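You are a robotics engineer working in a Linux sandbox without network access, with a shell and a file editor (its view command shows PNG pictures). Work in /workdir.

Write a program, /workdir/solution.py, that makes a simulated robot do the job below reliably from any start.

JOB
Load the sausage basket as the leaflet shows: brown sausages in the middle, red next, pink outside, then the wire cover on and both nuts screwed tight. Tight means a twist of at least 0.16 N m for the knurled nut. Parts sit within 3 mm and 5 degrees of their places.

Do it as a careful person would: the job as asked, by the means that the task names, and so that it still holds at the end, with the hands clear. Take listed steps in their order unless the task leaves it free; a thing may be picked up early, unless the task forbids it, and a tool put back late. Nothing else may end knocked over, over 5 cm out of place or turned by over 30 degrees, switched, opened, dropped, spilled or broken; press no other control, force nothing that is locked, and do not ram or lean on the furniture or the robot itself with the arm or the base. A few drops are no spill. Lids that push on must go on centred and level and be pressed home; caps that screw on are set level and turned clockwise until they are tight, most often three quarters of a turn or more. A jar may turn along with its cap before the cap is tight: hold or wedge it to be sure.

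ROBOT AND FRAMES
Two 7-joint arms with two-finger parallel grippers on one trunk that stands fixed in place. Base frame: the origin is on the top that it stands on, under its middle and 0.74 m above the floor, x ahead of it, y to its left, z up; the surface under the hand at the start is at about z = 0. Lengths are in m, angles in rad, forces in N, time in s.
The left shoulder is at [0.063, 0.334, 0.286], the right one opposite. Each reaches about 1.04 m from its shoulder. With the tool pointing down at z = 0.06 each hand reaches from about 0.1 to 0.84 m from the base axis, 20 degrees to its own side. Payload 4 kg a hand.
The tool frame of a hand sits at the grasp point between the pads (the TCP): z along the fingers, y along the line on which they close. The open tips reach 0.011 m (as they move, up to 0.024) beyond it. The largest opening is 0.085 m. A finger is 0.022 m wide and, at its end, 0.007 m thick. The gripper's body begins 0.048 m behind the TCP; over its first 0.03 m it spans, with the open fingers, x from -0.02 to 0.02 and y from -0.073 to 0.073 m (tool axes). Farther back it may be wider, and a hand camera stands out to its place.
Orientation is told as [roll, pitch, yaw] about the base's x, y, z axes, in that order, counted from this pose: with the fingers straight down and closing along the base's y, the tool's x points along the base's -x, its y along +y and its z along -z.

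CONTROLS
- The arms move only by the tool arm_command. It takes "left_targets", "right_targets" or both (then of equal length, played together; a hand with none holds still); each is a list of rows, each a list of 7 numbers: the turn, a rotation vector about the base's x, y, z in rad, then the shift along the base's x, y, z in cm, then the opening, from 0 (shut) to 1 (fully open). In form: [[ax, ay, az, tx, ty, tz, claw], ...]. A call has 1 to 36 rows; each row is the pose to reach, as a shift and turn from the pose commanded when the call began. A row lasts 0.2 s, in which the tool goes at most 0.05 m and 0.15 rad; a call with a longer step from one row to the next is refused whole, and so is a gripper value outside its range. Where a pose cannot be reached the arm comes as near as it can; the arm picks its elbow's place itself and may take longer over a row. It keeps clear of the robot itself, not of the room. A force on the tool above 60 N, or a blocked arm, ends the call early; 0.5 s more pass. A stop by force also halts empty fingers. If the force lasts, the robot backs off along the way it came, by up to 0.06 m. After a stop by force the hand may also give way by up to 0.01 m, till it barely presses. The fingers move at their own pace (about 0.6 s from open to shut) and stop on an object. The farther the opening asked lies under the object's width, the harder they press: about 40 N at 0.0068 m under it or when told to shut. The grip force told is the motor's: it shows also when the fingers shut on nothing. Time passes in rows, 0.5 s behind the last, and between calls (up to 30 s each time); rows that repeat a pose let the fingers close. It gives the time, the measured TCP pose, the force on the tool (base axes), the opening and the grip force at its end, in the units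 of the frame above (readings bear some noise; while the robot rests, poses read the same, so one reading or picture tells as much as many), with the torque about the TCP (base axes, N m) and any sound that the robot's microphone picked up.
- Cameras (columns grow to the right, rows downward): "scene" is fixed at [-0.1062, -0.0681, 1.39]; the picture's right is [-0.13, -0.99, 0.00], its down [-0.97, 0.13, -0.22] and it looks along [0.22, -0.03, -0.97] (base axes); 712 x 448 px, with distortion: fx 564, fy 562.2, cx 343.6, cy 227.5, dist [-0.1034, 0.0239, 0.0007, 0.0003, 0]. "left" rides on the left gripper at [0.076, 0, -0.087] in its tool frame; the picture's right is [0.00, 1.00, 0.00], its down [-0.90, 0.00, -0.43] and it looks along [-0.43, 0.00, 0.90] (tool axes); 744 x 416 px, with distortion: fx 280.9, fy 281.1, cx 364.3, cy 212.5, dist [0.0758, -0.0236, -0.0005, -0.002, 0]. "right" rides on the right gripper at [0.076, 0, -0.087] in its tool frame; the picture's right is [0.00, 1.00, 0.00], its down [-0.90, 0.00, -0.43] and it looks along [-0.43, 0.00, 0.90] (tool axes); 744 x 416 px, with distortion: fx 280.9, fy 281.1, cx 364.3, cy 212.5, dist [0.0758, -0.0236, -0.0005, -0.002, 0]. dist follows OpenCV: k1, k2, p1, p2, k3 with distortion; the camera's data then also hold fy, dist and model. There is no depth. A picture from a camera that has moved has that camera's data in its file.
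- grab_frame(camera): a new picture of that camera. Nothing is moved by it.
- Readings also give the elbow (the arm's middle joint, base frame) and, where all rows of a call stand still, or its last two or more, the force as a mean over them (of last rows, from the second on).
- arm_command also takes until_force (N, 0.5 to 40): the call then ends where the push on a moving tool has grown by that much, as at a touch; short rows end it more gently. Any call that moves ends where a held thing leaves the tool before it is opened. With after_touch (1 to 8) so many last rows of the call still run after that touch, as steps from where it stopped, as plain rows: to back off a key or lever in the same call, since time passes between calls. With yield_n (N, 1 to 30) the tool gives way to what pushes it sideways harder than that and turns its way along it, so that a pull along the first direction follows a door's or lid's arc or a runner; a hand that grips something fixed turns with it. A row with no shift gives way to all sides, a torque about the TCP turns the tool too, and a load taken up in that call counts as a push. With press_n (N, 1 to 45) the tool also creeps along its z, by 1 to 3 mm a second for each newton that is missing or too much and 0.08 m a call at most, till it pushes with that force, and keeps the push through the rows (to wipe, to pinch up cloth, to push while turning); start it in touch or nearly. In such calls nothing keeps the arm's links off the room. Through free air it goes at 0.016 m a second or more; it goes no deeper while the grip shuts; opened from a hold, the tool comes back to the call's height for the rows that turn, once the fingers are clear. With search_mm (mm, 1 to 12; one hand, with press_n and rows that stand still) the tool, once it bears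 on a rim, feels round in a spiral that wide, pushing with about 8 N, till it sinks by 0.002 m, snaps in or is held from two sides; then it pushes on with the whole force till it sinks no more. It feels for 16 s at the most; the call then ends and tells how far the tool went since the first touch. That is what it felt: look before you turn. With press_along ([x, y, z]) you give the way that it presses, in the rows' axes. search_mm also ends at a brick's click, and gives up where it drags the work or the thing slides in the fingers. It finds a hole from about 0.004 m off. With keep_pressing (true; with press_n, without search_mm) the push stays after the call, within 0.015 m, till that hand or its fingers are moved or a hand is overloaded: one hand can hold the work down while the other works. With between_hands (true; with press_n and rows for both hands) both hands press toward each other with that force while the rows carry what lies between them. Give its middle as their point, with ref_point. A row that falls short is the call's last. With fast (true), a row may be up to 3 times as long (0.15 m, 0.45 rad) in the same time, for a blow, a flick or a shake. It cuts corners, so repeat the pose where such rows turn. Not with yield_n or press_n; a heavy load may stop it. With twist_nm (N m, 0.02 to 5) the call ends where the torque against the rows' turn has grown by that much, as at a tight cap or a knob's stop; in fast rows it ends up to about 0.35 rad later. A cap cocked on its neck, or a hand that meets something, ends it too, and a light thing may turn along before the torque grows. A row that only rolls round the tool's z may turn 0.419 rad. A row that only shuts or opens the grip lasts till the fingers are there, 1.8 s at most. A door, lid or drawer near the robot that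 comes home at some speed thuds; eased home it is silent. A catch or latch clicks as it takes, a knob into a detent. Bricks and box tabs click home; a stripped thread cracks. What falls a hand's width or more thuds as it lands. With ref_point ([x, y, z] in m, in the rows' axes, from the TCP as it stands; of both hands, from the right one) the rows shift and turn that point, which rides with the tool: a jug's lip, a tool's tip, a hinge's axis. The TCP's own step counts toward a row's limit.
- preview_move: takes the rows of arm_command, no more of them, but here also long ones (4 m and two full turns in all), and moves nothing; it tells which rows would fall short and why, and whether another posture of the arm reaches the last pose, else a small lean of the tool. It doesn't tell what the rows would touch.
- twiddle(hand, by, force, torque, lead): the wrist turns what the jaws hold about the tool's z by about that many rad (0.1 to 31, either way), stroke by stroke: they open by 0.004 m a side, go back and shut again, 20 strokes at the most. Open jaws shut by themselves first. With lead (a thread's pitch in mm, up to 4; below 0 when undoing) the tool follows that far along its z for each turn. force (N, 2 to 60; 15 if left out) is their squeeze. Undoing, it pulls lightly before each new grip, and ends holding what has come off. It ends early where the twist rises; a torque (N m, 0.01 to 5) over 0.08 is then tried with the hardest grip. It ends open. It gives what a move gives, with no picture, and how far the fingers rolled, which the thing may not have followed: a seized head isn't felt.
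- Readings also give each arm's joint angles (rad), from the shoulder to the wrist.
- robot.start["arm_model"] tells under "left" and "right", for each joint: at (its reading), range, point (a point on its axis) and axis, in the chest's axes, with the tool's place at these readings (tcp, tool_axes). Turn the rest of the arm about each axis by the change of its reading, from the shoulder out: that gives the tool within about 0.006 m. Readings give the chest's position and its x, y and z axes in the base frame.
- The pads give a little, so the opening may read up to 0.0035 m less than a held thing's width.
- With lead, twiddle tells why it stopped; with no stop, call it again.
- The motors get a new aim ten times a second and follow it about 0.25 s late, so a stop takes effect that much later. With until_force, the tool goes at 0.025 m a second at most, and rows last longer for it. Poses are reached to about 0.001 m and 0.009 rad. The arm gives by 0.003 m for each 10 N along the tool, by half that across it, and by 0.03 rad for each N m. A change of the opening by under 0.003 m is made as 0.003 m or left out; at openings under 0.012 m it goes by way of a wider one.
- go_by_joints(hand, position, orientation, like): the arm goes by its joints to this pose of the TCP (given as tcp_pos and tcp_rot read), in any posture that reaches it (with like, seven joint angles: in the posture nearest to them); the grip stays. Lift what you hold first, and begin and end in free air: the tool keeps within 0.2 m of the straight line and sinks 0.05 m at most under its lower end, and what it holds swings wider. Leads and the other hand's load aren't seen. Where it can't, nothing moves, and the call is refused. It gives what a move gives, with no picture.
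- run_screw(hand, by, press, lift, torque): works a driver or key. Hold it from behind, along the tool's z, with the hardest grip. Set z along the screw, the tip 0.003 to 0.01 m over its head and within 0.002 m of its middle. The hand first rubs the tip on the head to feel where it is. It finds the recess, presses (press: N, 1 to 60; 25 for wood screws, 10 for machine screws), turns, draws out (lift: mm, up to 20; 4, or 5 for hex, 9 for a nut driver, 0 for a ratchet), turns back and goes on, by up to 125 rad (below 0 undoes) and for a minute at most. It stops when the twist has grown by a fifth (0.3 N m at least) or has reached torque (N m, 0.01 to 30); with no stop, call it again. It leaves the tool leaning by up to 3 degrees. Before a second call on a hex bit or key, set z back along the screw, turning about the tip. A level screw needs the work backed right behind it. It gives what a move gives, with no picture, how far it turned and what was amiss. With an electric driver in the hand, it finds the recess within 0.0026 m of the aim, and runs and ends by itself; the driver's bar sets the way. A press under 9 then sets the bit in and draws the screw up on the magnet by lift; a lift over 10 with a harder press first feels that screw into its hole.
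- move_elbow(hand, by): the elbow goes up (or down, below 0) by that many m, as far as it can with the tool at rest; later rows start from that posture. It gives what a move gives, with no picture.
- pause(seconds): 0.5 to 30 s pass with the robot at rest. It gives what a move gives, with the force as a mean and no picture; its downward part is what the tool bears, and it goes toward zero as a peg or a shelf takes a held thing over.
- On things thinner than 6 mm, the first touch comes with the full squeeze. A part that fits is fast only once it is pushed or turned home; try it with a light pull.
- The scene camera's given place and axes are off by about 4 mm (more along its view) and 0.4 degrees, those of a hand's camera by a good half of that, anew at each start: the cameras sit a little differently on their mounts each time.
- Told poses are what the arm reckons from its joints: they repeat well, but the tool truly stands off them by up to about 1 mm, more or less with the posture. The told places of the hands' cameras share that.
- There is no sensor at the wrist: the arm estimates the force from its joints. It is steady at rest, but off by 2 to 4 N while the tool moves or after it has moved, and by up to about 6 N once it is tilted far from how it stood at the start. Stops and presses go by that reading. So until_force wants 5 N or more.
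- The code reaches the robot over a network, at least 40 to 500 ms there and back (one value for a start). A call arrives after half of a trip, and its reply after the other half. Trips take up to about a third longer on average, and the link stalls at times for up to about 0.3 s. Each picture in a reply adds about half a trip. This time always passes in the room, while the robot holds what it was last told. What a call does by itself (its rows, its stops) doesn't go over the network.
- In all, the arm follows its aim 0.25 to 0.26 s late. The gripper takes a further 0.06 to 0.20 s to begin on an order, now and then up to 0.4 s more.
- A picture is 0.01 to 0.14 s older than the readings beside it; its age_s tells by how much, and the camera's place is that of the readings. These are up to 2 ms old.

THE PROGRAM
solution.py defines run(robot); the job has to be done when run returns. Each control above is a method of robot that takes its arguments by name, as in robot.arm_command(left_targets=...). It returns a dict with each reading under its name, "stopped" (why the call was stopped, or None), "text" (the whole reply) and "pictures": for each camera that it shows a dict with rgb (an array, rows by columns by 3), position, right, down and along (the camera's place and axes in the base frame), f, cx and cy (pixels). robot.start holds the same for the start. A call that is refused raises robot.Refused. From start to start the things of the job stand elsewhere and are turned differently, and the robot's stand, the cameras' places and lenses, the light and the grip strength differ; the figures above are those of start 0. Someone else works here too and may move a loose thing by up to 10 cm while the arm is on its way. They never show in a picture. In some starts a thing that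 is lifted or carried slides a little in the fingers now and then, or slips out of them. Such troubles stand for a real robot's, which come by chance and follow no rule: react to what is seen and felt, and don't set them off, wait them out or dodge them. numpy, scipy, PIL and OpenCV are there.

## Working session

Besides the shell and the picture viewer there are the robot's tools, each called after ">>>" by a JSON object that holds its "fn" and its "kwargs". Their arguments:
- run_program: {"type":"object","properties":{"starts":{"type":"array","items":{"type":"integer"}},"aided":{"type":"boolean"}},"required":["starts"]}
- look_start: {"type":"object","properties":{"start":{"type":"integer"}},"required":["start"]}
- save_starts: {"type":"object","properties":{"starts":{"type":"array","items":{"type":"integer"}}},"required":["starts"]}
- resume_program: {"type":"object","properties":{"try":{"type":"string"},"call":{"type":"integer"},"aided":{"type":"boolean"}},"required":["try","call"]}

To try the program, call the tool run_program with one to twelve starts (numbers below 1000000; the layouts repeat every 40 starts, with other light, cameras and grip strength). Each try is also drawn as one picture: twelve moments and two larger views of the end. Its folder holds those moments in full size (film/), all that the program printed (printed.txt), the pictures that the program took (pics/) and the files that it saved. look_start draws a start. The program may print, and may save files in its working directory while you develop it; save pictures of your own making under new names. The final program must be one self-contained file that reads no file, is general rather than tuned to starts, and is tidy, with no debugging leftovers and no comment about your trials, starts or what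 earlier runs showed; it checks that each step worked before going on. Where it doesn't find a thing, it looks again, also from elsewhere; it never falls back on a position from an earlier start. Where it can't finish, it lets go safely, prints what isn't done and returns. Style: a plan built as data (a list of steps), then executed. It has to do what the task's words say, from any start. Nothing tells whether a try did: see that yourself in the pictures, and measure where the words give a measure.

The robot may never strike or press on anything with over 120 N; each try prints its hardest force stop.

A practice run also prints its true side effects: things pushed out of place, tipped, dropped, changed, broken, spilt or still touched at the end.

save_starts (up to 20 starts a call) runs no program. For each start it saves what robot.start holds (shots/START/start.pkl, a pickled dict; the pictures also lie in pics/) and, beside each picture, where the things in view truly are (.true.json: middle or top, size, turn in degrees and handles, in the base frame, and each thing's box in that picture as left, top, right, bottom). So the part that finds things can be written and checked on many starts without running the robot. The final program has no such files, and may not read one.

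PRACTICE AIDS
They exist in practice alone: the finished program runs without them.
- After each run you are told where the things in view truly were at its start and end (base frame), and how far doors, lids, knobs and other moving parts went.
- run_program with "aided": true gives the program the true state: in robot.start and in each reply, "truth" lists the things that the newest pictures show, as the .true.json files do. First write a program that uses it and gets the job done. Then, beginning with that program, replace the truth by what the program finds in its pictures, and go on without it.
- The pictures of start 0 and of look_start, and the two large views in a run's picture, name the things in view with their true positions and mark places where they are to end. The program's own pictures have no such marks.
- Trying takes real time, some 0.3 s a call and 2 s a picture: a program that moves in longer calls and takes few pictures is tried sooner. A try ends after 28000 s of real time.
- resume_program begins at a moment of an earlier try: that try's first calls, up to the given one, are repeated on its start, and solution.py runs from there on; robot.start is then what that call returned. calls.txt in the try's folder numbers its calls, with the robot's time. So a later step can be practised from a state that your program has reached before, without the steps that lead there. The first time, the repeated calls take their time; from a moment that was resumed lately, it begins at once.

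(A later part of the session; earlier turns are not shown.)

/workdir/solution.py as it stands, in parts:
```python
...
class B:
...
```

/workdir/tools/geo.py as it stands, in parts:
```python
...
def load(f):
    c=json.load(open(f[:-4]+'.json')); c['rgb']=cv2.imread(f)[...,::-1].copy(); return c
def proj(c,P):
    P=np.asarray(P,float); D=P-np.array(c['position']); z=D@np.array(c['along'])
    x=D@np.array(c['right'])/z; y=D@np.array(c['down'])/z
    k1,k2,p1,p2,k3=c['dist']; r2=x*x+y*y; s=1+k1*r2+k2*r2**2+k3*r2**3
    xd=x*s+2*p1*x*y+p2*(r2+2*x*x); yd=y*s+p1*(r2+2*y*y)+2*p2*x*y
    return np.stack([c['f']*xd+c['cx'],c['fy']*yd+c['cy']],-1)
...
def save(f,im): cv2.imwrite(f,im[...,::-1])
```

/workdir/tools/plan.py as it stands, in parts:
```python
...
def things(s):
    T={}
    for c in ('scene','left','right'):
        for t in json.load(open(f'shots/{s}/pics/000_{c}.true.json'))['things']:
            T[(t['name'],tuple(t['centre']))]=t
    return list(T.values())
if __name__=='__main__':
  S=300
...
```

View /workdir/tmp/a.png

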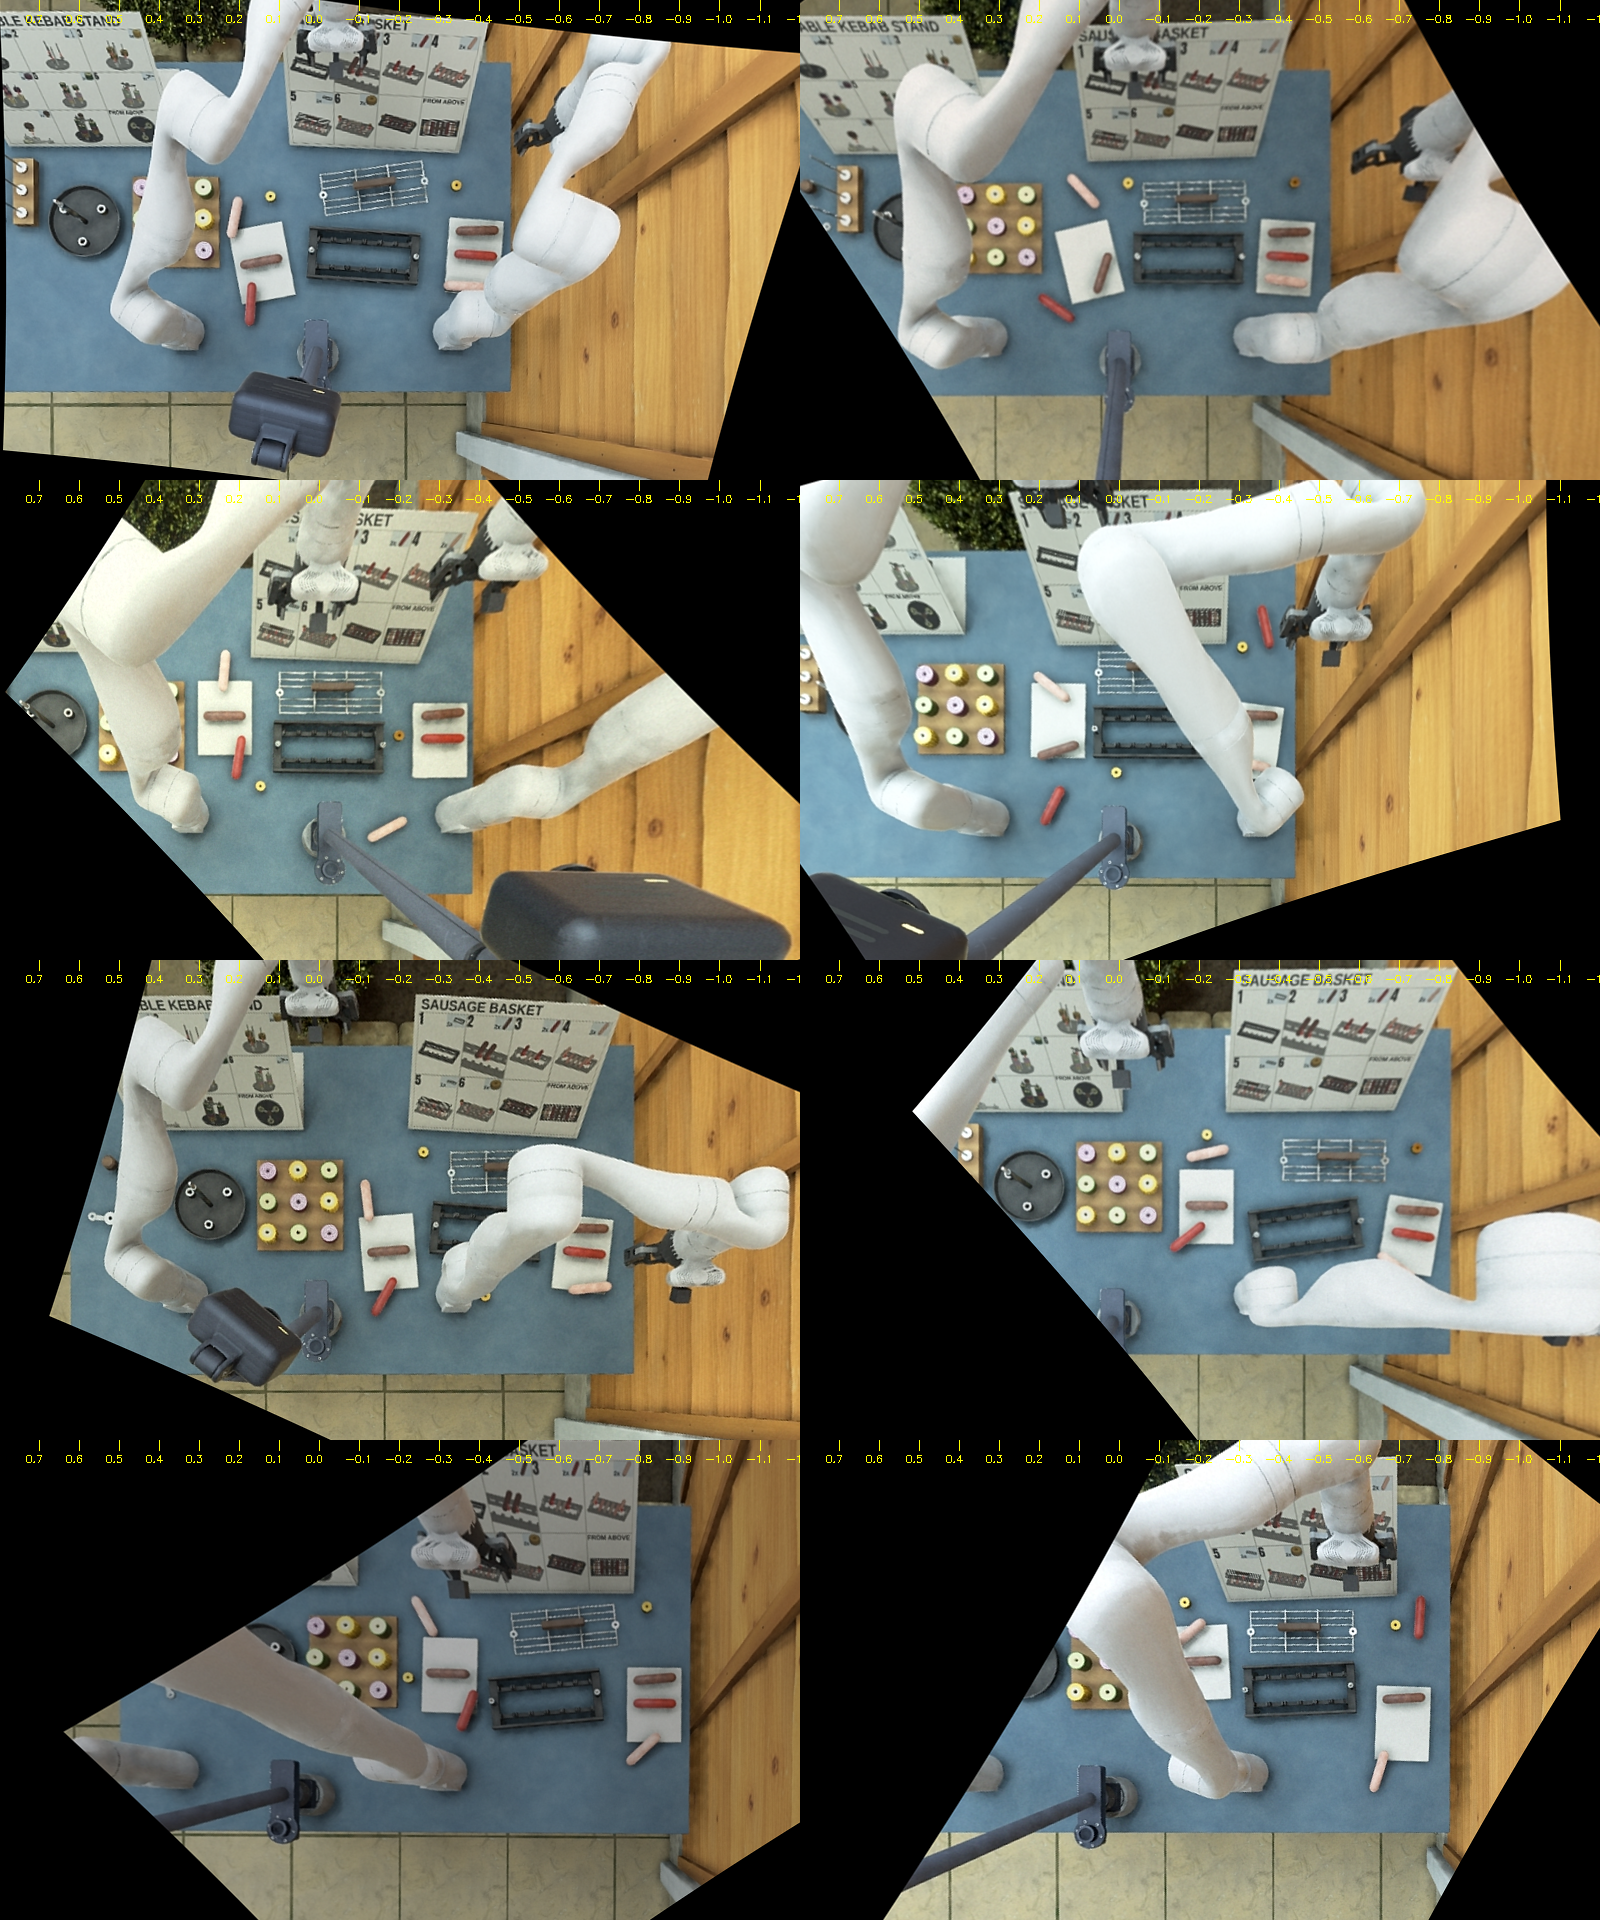

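```bash
cd /workdir; python3 - <<'E'
import sys,pickle; sys.path.insert(0,'/workdir/tools')
from geo import *
from plan import things
def edge(s):
    v=[t for t in things(s) if t['name'].split()[0] in('corn','courgette','onion')]
    return min(t['centre'][1] for t in v)-0.758 if v else None
print([(s,edge(s) and round(edge(s),3)) for s in range(40)])
def wall(c,y,res=0.004):
    X,Z=np.meshgrid(np.arange(-0.5,1.0,res),np.arange(0.9,-0.5,-res))
    P=np.dstack([X,np.full_like(X,y),Z]); m=proj(c,P).astype(np.float32)
    D=P-c['position']; D/=np.linalg.norm(D,axis=2,keepdims=True); m[(D@np.array(c['along']))<0.5]=-10
    return cv2.remap(c['rgb'],m[...,0],m[...,1],cv2.INTER_LINEAR)
def hp(im):
    g=np.log(im[...,0].astype(np.float32)+20); f=im.astype(float)
    ok=(f[...,0]>1.5*f[...,2])&(f[...,0]>30); ok=cv2.erode(ok.astype(np.uint8),np.ones((13,13)))>0
    return (g-cv2.GaussianBlur(g,(0,0),3))*ok,ok
C={s:load(f'/workdir/shots/{s}/pics/000_scene.png') for s in (0,1,2,5,11,14,17,18,8)}
for d in np.arange(0.0,0.2,0.01):
    H=[hp(wall(c,edge(s)-d)) for s,c in C.items()]
    num=den=0
    for i in range(len(H)):
        for j in range(i):
            ok=H[i][1]&H[j][1]; num+=(H[i][0]*H[j][0])[ok].sum(); den+=np.sqrt((H[i][0][ok]**2).sum()*(H[j][0][ok]**2).sum())
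    print(round(d,3),round(num/den,3))
save('/workdir/tmp/a.png',np.vstack([np.hstack([wall(C[s],edge(s)-d) for s in (0,1,18,8)]) for d in (0.06,0.1)]))
E
```

```text
[(0, None), (1, -0.53), (2, -0.38), (3, None), (4, -0.78), (5, -0.43), (6, -0.43), (7, -0.43), (8, -0.63), (9, -0.63), (10, -0.43), (11, -0.53), (12, -0.43), (13, -0.83), (14, -0.43), (15, -0.73), (16, -0.43), (17, -0.43), (18, -0.43), (19, -0.73), (20, -0.43), (21, -0.43), (22, -0.38), (23, -0.63), (24, -0.43), (25, -0.93), (26, -0.43), (27, -0.63), (28, -0.43), (29, -0.83), (30, -0.83), (31, -0.38), (32, -0.43), (33, -0.48), (34, -0.43), (35, -0.83), (36, -0.68), (37, -0.63), (38, -0.43), (39, -0.53)]Traceback (most recent call last):
  File "<stdin>", line 19, in <module>
TypeError: unsupported operand type(s) for -: 'NoneType' and 'float'
```

View /workdir/tmp/a.png

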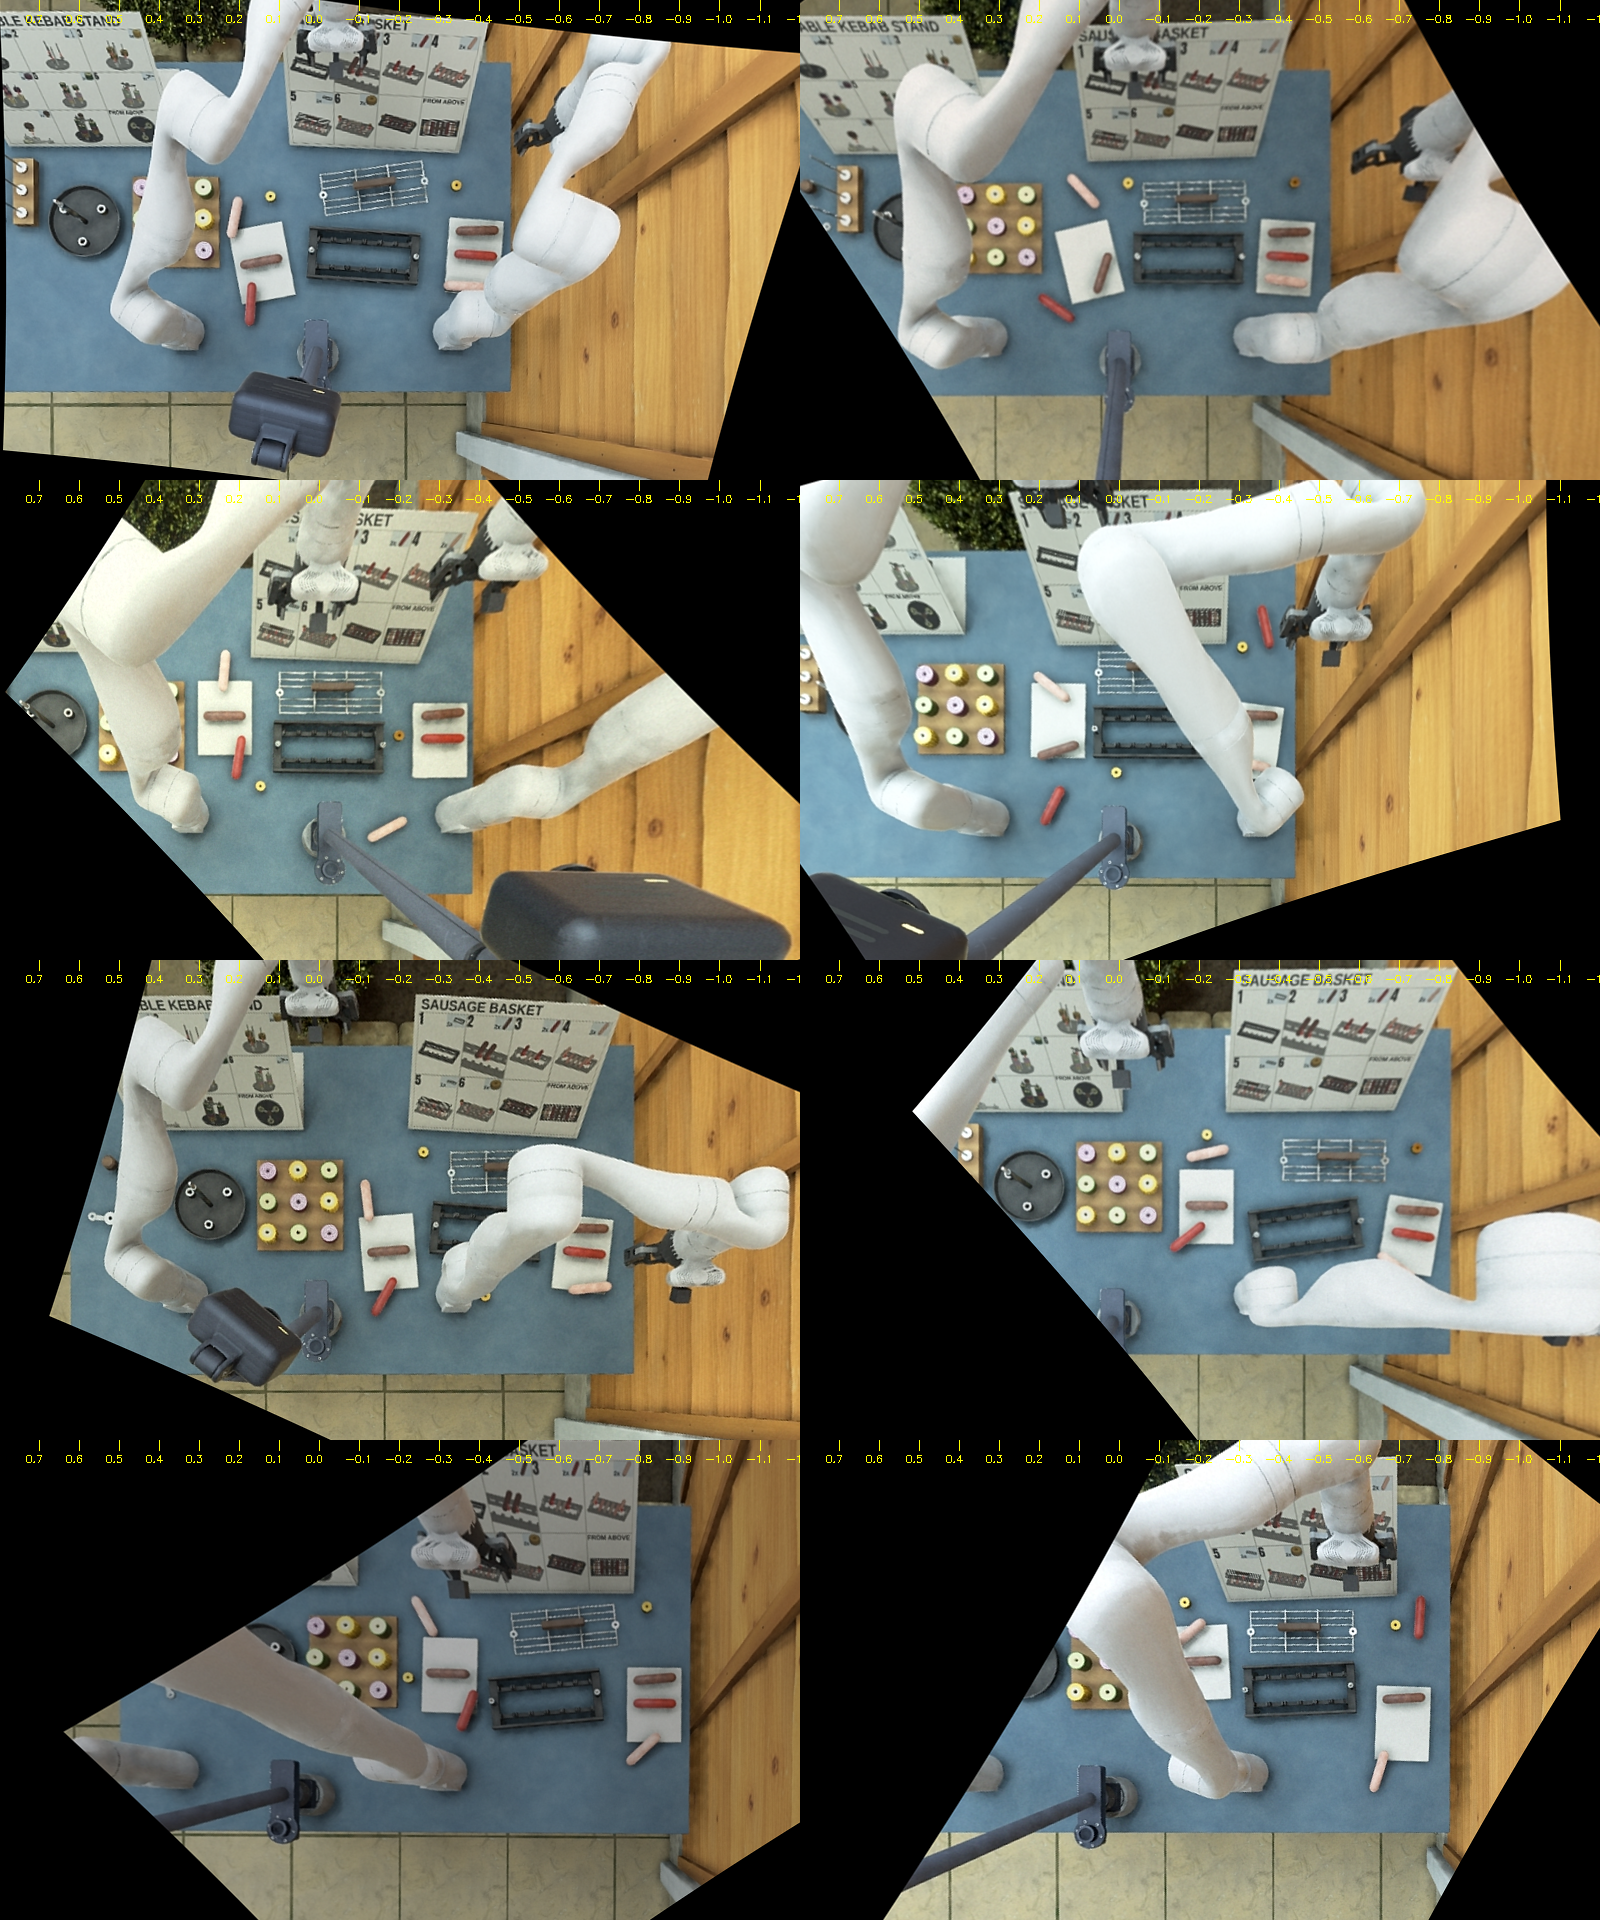

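```bash
cd /workdir; cat > tools/fence.py <<'E'
import sys,pickle; sys.path.insert(0,'/workdir/tools')
from geo import *
from plan import things
def edge(s):
    v=[t for t in things(s) if t['name'].split()[0] in('corn','courgette','onion')]
    return min(t['centre'][1] for t in v)-0.758 if v else {0:-0.48,3:-0.43}[s]
def wall(c,y,res=0.004):
    X,Z=np.meshgrid(np.arange(-0.5,1.0,res),np.arange(0.9,-0.5,-res))
    P=np.dstack([X,np.full_like(X,y),Z]); m=proj(c,P).astype(np.float32)
    D=P-c['position']; D/=np.linalg.norm(D,axis=2,keepdims=True); m[(D@np.array(c['along']))<0.5]=-10
    return cv2.remap(c['rgb'],m[...,0],m[...,1],cv2.INTER_LINEAR)
def hp(im):
    g=np.log(im[...,0].astype(np.float32)+20); f=im.astype(float)
    ok=(f[...,0]>1.5*f[...,2])&(f[...,0]>30); ok=cv2.erode(ok.astype(np.uint8),np.ones((13,13)))>0
    return (g-cv2.GaussianBlur(g,(0,0),3))*ok,ok
if __name__=='__main__':
  C={s:load(f'/workdir/shots/{s}/pics/000_scene.png') for s in (0,1,2,5,11,14,17,18,8)}
  out=[]
  for d in np.arange(0.0,0.2,0.01):
    H=[hp(wall(c,edge(s)-d)) for s,c in C.items()]
    num=den=0
    for i in range(len(H)):
        for j in range(i):
            ok=H[i][1]&H[j][1]; num+=(H[i][0]*H[j][0])[ok].sum(); den+=np.sqrt((H[i][0][ok]**2).sum()*(H[j][0][ok]**2).sum())
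    out.append((round(float(d),3),round(float(num/den),3)))
  print(out)
  save('/workdir/tmp/f.png',np.hstack([wall(C[s],edge(s)-0.1) for s in (0,1,18,8)]))
E
python3 tools/fence.py
```

```text
[(0.0, 0.119), (0.01, 0.169), (0.02, 0.211), (0.03, 0.207), (0.04, 0.196), (0.05, 0.189), (0.06, 0.156), (0.07, 0.094), (0.08, 0.07), (0.09, 0.061), (0.1, 0.058), (0.11, 0.052), (0.12, 0.05), (0.13, 0.042), (0.14, 0.037), (0.15, 0.024), (0.16, 0.017), (0.17, 0.015), (0.18, 0.009), (0.19, 0.005)]
```

View /workdir/tmp/f.png

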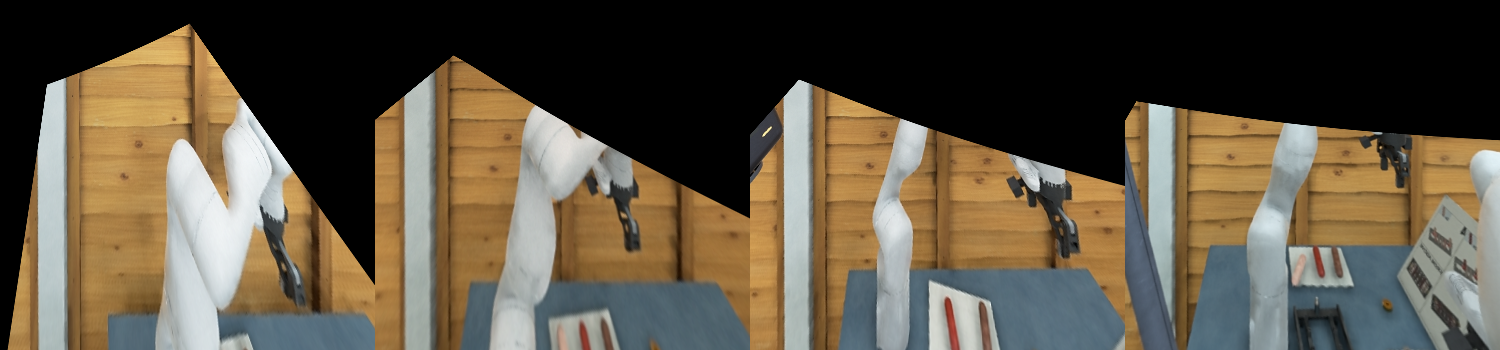

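```bash
cd /workdir; mkdir -p src; cat > src/kin0.py <<'E'
import numpy as np, pickle
from scipy.spatial.transform import Rotation as Rot
DOWN = np.diag([-1.0, 1.0, -1.0])
def rot(rpy): return Rot.from_euler('xyz',rpy).as_matrix()@DOWN
def rpy(R): return Rot.from_matrix(R@DOWN).as_euler('xyz')
def rz(a):
    c,s=np.cos(a),np.sin(a); M=np.zeros(np.shape(a)+(3,3)); M[...,0,0]=M[...,1,1]=c; M[...,1,0]=s; M[...,0,1]=-s; M[...,2,2]=1; return M
def ry(a):
    c,s=np.cos(a),np.sin(a); M=np.zeros(np.shape(a)+(3,3)); M[...,0,0]=M[...,2,2]=c; M[...,0,2]=s; M[...,2,0]=-s; M[...,1,1]=1; return M
def rx(a):
    c,s=np.cos(a),np.sin(a); M=np.zeros(np.shape(a)+(3,3)); M[...,1,1]=M[...,2,2]=c; M[...,2,1]=s; M[...,1,2]=-s; M[...,0,0]=1; return M
def wrap(a): return (a+np.pi)%(2*np.pi)-np.pi
class Arm:
    def __init__(s,h):
        s.m=1 if h=='left' else -1
        s.S=np.array([0.06,0.33*s.m,0.2859]); s.a=0.0117*s.m; s.b=-0.0128*s.m; s.l1=0.4208; s.l2=0.3143; s.l3=0.3095
        s.sg=np.array([-s.m,1,s.m,1,s.m,1,s.m])
        s.lo=np.array([-3.054,-2.199,-3.054,0.035,-3.054,-2.042,-3.054]); s.hi=np.array([3.054,2.199,3.054,2.5307,3.054,2.042,3.054])
    def fk(s,q):
        t=np.asarray(q)*s.sg
        A=rz(t[...,0])@ry(t[...,1]); B=A@rz(t[...,2]); C=B@ry(t[...,3]); D=C@rz(t[...,4])@ry(t[...,5])@rz(t[...,6]+np.pi)
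        S=s.S+s.a*A[...,1]; E=S+s.l1*B[...,2]+s.b*B[...,1]; W=E+s.l2*C[...,2]
        return S,E,W,W+s.l3*D[...,2],D
    def ik(s,p,R,n=90):
        W=p-s.l3*R[:,2]; d=W-s.S
        t1=np.arctan2(d[1],d[0])+np.linspace(-2,2,n)
        u=np.einsum('nji,j->ni',rz(t1),d)-[0,s.a,0]
        c4=((u**2).sum(1)-s.b**2-s.l1**2-s.l2**2)/(2*s.l1*s.l2); t4=np.arccos(np.clip(c4,-1,1))
        vx=s.l2*np.sin(t4); vz=s.l1+s.l2*c4; r=np.hypot(vx,s.b); k=u[:,1]/r
        ok=(abs(c4)<1)&(abs(k)<1); out=[]
        for t3 in (np.arcsin(np.clip(k,-1,1)),np.pi-np.arcsin(np.clip(k,-1,1))):
            t3=t3-np.arctan2(s.b,vx)
            t2=np.arctan2(u[:,0],u[:,2])-np.arctan2(vx*np.cos(t3)-s.b*np.sin(t3),vz)
            M=np.swapaxes(rz(t1)@ry(t2)@rz(t3)@ry(t4),1,2)@R
            t6=np.arccos(np.clip(M[:,2,2],-1,1)); t5=np.arctan2(M[:,1,2],M[:,0,2]); t7=np.arctan2(M[:,2,1],-M[:,2,0])-np.pi
            for f in (0,1): out.append(wrap(np.stack([t1,t2,t3,t4,t5+f*np.pi,t6*(1-2*f),t7+f*np.pi],1)[ok])*s.sg)
        q=np.vstack(out); return q[((q>s.lo)&(q<s.hi)).all(1)]
E
cd src; python3 - <<'E'
from kin0 import *
np.set_printoptions(precision=4,suppress=True)
for st in (0,4,13):
  d=pickle.load(open(f'/workdir/shots/{st}/start.pkl','rb'))
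  for h in ('left','right'):
    a=Arm(h); q=d[h+'_joint angles']; S,E,W,p,R=a.fk(q); print(h,p-d[h+'_tcp_pos'],rpy(R),E-d[h+'_elbow'])
    Q=a.ik(p,R); f=a.fk(Q); print(len(Q),abs(f[3]-p).max(),abs(f[4]-R).max(), abs(Q-q).max(1).min())
E
cd ..; python3 - <<'E'
import sys; sys.path.insert(0,'/workdir/tools')
from geo import *
np.set_printoptions(precision=3,suppress=True)
ims=[]
for s in (2,3,5,16):
    c=load(f'/workdir/shots/{s}/pics/000_scene.png'); im=c['rgb'].copy()
    for z in np.arange(0,1.0,0.1):
        for x,col in ((0,(255,255,0)),(-0.1,(0,255,255))):
            u=proj(c,[x,0,z]); 
            if abs(u).max()<2000: cv2.circle(im,tuple(int(v) for v in u),2,col,-1); cv2.putText(im,'%.1f'%z,tuple(int(v)+3 for v in u),0,0.35,col)
    ims.append(im)
save('/workdir/tmp/a.png',np.vstack([np.hstack(ims[:2]),np.hstack(ims[2:])]))
E
```

```text
left [-0.0001  0.0002  0.0004] [ 0.0013 -0.0004  0.0003] [-0.0037 -0.0051 -0.0006]
24 2.7755575615628914e-16 7.893533916780715e-16 0.018312459666354475
right [-0.0006 -0.0001 -0.0001] [0.0006 0.0008 0.0014] [0.0029 0.006  0.0003]
111 3.885780586188048e-16 1.3298823847707197e-15 3.5442606180213776e-05
left [ 0.0001 -0.0001  0.0004] [-0.0017 -0.0005 -0.0023] [-0.0039 -0.0047 -0.0005]
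34 3.95516952522712e-16 9.185360805297194e-16 0.008120333244356182
right [ 0.0004 -0.0002  0.0001] [-0.0055 -0.0012  0.0035] [ 0.0069  0.0004 -0.    ]
107 3.3306690738754696e-16 1.0152469143154264e-15 0.01731097337489415
left [0.0001 0.0002 0.0008] [ 0.0002 -0.0005  0.001 ] [-0.005  -0.0049 -0.0004]
34 3.3306690738754696e-16 7.723856276786734e-16 0.0005768347722451828
right [-0.0001  0.0001  0.0001] [-0.0002 -0.0011  0.0008] [ 0.006   0.0001 -0.0006]
66 4.440892098500626e-16 1.0156534901301084e-15 0.01855935479025328
```

View /workdir/tmp/a.png

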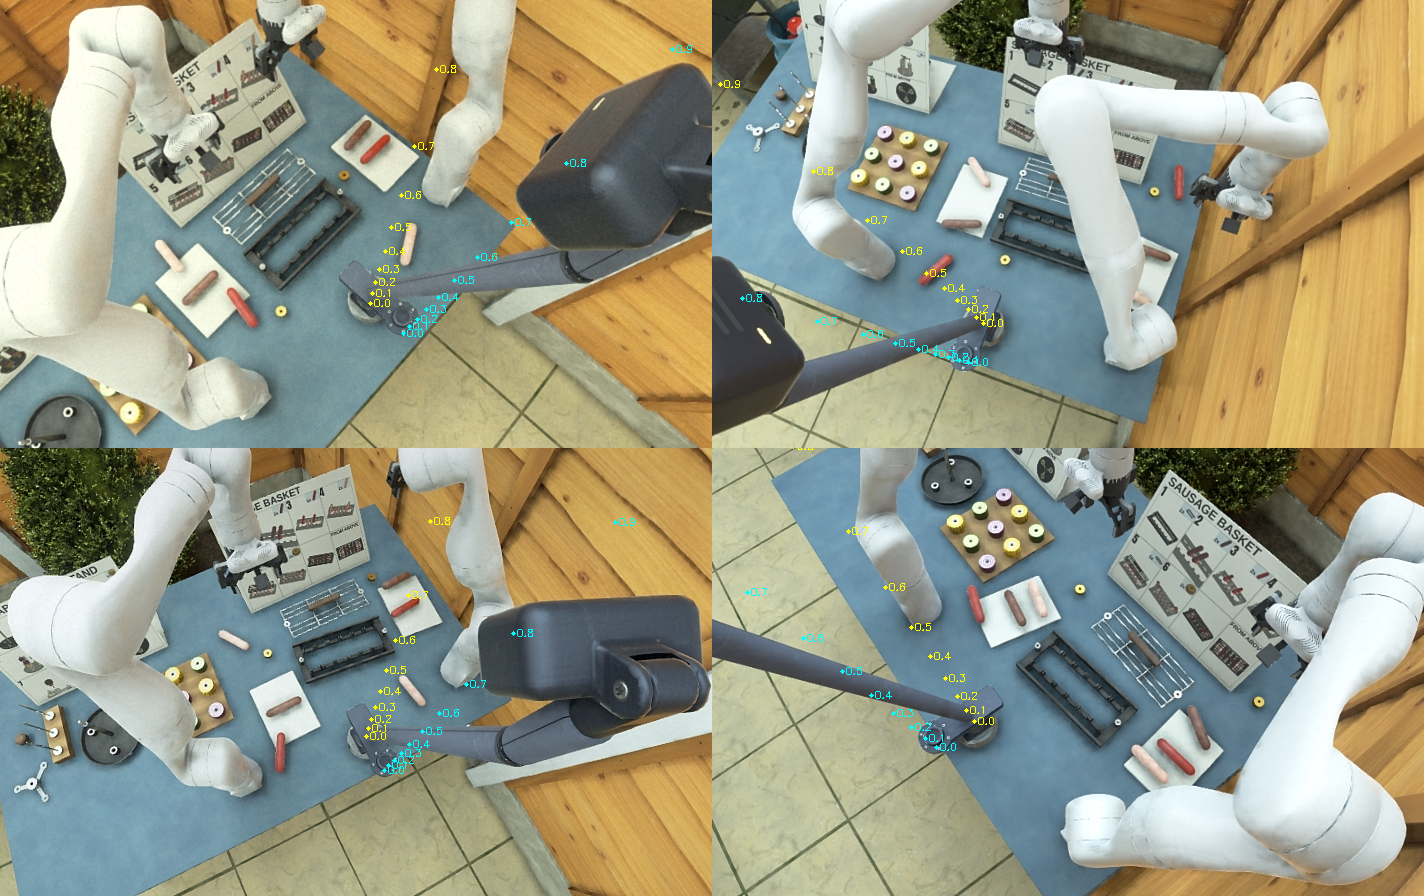

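```bash
cd /workdir; cat > src/exp_base.py <<'E'
np.set_printoptions(precision=4,suppress=True,linewidth=200)
class B:
    def __init__(s,robot):
        s.r=robot; s.last=robot.start; s.n=0; s.arm={h:Arm(h) for h in('left','right')}; s.claw={h:min(1,robot.start[h+'_opening']/0.085) for h in s.arm}
    def pose(s,h): return np.array(s.last[h+'_tcp_pos']),rot(s.last[h+'_tcp_rot'])
    def show(s,h,tag):
        r=s.last
        extra=[l for l in r['text'].split('\n') if not l.startswith(('left_','right_','time','chest')) and 'joints allow' not in l]
        print(tag,r['time'],h,r[h+'_tcp_pos'],r[h+'_tcp_rot'],'F',r[h+'_ft_force'],'M',r[h+'_moment'],'o',r[h+'_opening'],'g',r[h+'_grip_force'],'\n      q',r[h+'_joint angles'],r['stopped'],extra)
    def go(s,h,p,R):
        a=s.arm[h]; Q=a.ik(np.array(p),R); E=a.fk(Q)[1]
        m=np.minimum(Q-a.lo,a.hi-Q); cost=-E[:,2]*3+np.maximum(0,0.4-m).sum(1)*3+0.1*abs(Q-s.last[h+'_joint angles']).sum(1)+5*np.maximum(0,-0.36-E[:,1])
        q=Q[cost.argmin()]; print('like',q)
        s.last=s.r.go_by_joints(hand=h,position=[float(v) for v in p],orientation=[float(v) for v in rpy(R)],like=[float(v) for v in q]); s.show(h,'go')
    def move(s,h,p=None,R=None,claw=None,step=0.04,hold=0,**kw):
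        p0,Ra=s.pose(h); rv=Rot.from_matrix((Ra if R is None else R)@Ra.T).as_rotvec(); d=np.zeros(3) if p is None else np.array(p)-p0
        if claw is not None: s.claw[h]=claw
        n=int(max(np.linalg.norm(d)/step,np.linalg.norm(rv)/0.13))+1
        rows=[[float(v) for v in list(rv*i/n)+list(100*d*i/n)+[s.claw[h]]] for i in range(1,n+1)]
        s.last=s.r.arm_command(**{h+'_targets':rows+rows[-1:]*hold},**kw); s.show(h,'move')
    def pic(s,c,names=()):
        r=s.r.grab_frame(camera=c); print('PIC',s.n,c,[(t['name'],t['centre'],t['yaw'],t['tilt']) for t in r.get('truth',[]) if t['name'] in names])
        s.n+=1; return r
E
cat > src/exp1.py <<'E'
def run(robot):
    b=B(robot); D=np.radians
    b.move('right',[0.36,-0.36,0.33])
    h='left'; R=rz(D(11+90))@DOWN
    b.go(h,[0.229,0.14,0.14],R); b.move(h,claw=0.5); b.pic(h)
    b.move(h,[0.229,0.14,0.036],R); b.pic(h)
    b.move(h,claw=0.019/0.085); b.pic(h,['beef sausage'])
    b.move(h,[0.229,0.14,0.14],R); b.pic(h,['beef sausage'])
    R=rz(D(-4+180))@DOWN; c=np.array([0.245,-0.111,0]); v=rz(D(-4))[:,1]
    b.go(h,c+0.019*v+[0,0,0.12],R); b.pic(h,['beef sausage'])
    b.move(h,c+0.019*v+[0,0,0.06],R); b.pic(h,['beef sausage'])
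    b.move(h,c+0.019*v+[0,0,0.032],R,until_force=5); b.pic(h,['beef sausage'])
    b.move(h,claw=0.03/0.085); b.pic(h,['beef sausage'])
    b.move(h,c+0.019*v+[0,0,0.14],R); b.pic(h,['beef sausage'])
    R=rz(D(8+90))@DOWN
    b.go(h,[0.416,-0.137,0.14],R); b.move(h,claw=0.5); b.pic(h)
    b.move(h,[0.416,-0.137,0.045],R); b.pic(h)
    b.move(h,claw=0); b.pic(h,['wire cover'])
    b.move(h,[0.416,-0.137,0.14],R); b.pic(h,['wire cover'])
    R=rz(D(-4+90))@DOWN
    b.go(h,c+[0,0,0.14],R); b.pic(h,['wire cover'])
    b.move(h,c+[0,0,0.105],R); b.move(h,c+[0,0,0.105],R); b.pic(h,['wire cover']); b.pic('right')
    b.move(h,c+[0,0,0.075],R,until_force=6); b.pic(h,['wire cover'])
    b.move(h,claw=0.5); b.move(h,c+[0,0,0.16],R); b.pic(h,['wire cover','sausage basket'])
    R=rz(D(180))@DOWN
    b.go(h,[0.391,0.118,0.12],R); b.pic(h)
    b.move(h,[0.391,0.118,0.027],R); b.pic(h)
    b.move(h,claw=0.019/0.085); b.pic(h,['knurled nut'])
    b.move(h,[0.391,0.118,0.14],R); b.pic(h,['knurled nut'])
    b.go(h,c+0.127*v+[0,0,0.14],R)
    b.move(h,c+0.127*v+[0,0,0.085],R); b.pic(h,['knurled nut'])
    b.move(h,c+0.127*v+[0,0,0.055],R,until_force=6); b.pic(h,['knurled nut'])
    b.last=robot.twiddle(hand=h,by=6.3,force=15,torque=0.25,lead=1.0); b.show(h,'tw'); b.pic(h,['knurled nut'])
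E
cat src/kin0.py src/exp_base.py src/exp1.py > solution.py
```

```text
(no output)
```

>>> {"fn": "run_program", "kwargs": {"starts": [0], "aided": true}}

```text
start 0: the program ran to its end; ended at 93 s after 55 calls; force stops 0; side effects: none; picture: runs/005_start0/film.png
truly, at the start (base frame, m): sausage basket middle [0.245, -0.111, 0.026], turned -94.0 degrees; pork sausage middle [0.338, 0.205, 0.016], turned 81.0 degrees; chorizo sausage middle [0.125, 0.166, 0.019], turned 85.0 degrees; beef sausage middle [0.229, 0.14, 0.02], turned 11.0 degrees; beef sausage middle [0.305, -0.39, 0.02], turned 1.0 degrees; chorizo sausage middle [0.245, -0.386, 0.02], turned -4.0 degrees; pork sausage middle [0.169, -0.361, 0.02], turned 177.0 degrees; wire cover middle [0.416, -0.137, 0.022], turned -82.0 degrees; knurled nut middle [0.391, 0.118, 0.008], turned 122.0 degrees; knurled nut middle [0.418, -0.34, 0.008], turned -72.0 degrees; leaflet middle [0.607, -0.143, 0.133], turned -93.0 degrees; meat board middle [0.245, -0.386, 0.004], turned -94.0 degrees
truly, at the end (base frame, m): sausage basket middle [0.245, -0.111, 0.026], turned -94.0 degrees; pork sausage middle [0.338, 0.205, 0.016], turned 81.0 degrees; chorizo sausage middle [0.125, 0.166, 0.019], turned 85.0 degrees; beef sausage middle [0.246, -0.092, 0.026], turned 86.0 degrees; beef sausage middle [0.305, -0.39, 0.02], turned 1.0 degrees; chorizo sausage middle [0.245, -0.386, 0.02], turned -4.0 degrees; pork sausage middle [0.169, -0.361, 0.02], turned 177.0 degrees; wire cover middle [0.245, -0.112, 0.061], turned -94.0 degrees; knurled nut middle [0.254, 0.015, 0.056], turned 127.0 degrees; knurled nut middle [0.418, -0.34, 0.008], turned -72.0 degrees; meat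 board middle [0.229, 0.14, 0.004], turned -79.0 degrees; onion slice middle [0.254, 0.278, 0.02], turned -10.0 degrees; corn wheel middle [0.33, 0.278, 0.023], turned 110.0 degrees; courgette slice middle [0.406, 0.278, 0.022], turned -130.0 degrees; courgette slice middle [0.254, 0.353, 0.022], turned -50.0 degrees; meat board middle [0.245, -0.386, 0.004], turned -94.0 degrees
241]
go 57.3 left [0.3909, 0.1187, 0.1197] [0.0, -0.002, -3.141] F [-0.4, -1.6, 0.8] M [0.2, -0.17, 0.03] o 0.0432 g 0.0 
      q [0.499, 0.457, -0.087, 1.96, 0.056, 0.728, -0.62] None []
PIC 18 left []
move 59.3 left [0.3906, 0.1176, 0.027] [0.0, -0.002, 3.14] F [-0.5, -0.7, 1.5] M [0.14, -0.14, 0.02] o 0.0432 g 0.1 
      q [0.525, 0.658, -0.058, 2.033, 0.079, 0.456, -0.642] None []
PIC 19 left []
move 61.6 left [0.3908, 0.1175, 0.0274] [0.0, -0.002, 3.142] F [-0.4, -0.9, 1.4] M [0.16, -0.13, 0.01] o 0.0248 g 23.9 
      q [0.525, 0.656, -0.058, 2.033, 0.079, 0.454, -0.642] None []
PIC 20 left [('knurled nut', [0.391, 0.117, 0.008], 122.0, 0), ('knurled nut', [0.418, -0.34, 0.008], -72.0, 0)]
move 63.6 left [0.3914, 0.1174, 0.1407] [0.002, 0.004, 3.14] F [-0.3, -0.8, 0.0] M [0.0, 0.04, -0.04] o 0.0248 g 23.5 
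      q [0.503, 0.417, -0.086, 1.936, 0.049, 0.787, -0.613] None []
PIC 21 left [('knurled nut', [0.392, 0.117, 0.121], 122.0, 1), ('knurled nut', [0.418, -0.34, 0.008], -72.0, 0)]
like [ 0.9507  0.3762 -0.0838  2.0087  0.0447  0.7584 -1.0611]
go 66.3 left [0.2536, 0.0154, 0.1398] [0.0, -0.002, 3.14] F [0.9, -0.4, -1.1] M [0.01, 0.12, 0.03] o 0.0248 g 24.1 
      q [0.948, 0.377, -0.086, 2.007, 0.044, 0.759, -1.058] None []
move 67.4 left [0.2542, 0.016, 0.0852] [0.0, -0.002, 3.141] F [0.7, -0.6, -0.7] M [0.0, 0.15, 0.09] o 0.0248 g 23.0 
      q [0.958, 0.49, -0.072, 2.072, 0.059, 0.583, -1.072] None []
PIC 22 left [('knurled nut', [0.254, 0.016, 0.066], 122.0, 0), ('knurled nut', [0.418, -0.34, 0.008], -72.0, 0)]
move 69.4 left [0.2544, 0.0156, 0.0759] [0.002, 0.0, 3.14] F [0.2, -1.6, 0.7] M [0.09, -0.04, 0.03] o 0.0248 g 22.7 
      q [0.962, 0.511, -0.068, 2.079, 0.061, 0.552, -1.073] stopped in row 1 (left hand): the force on the tool changed by as much as was asked; the commanded pose now lies on the row's line, as far along as the tool got ["stopped in row 1 (left hand): the force on the tool changed by as much as was asked; the commanded pose now lies on the row's line, as far along as the tool got"]
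PIC 23 left [('knurled nut', [0.254, 0.015, 0.057], 127.0, 0), ('knurled nut', [0.418, -0.34, 0.008], -72.0, 0)]
tw 92.4 left [0.2544, 0.0159, 0.0749] [0.002, -0.002, -0.014] F [0.2, -0.9, -0.9] M [0.07, -0.03, 0.01] o 0.0376 g 0.0 
      q [0.412, 0.71, -0.883, 2.061, 0.819, 0.766, 1.342] None ['fingers rolled: 6.301', 'strokes: 3']
PIC 24 left [('knurled nut', [0.254, 0.015, 0.056], 127.0, 0), ('knurled nut', [0.418, -0.34, 0.008], -72.0, 0)]
```

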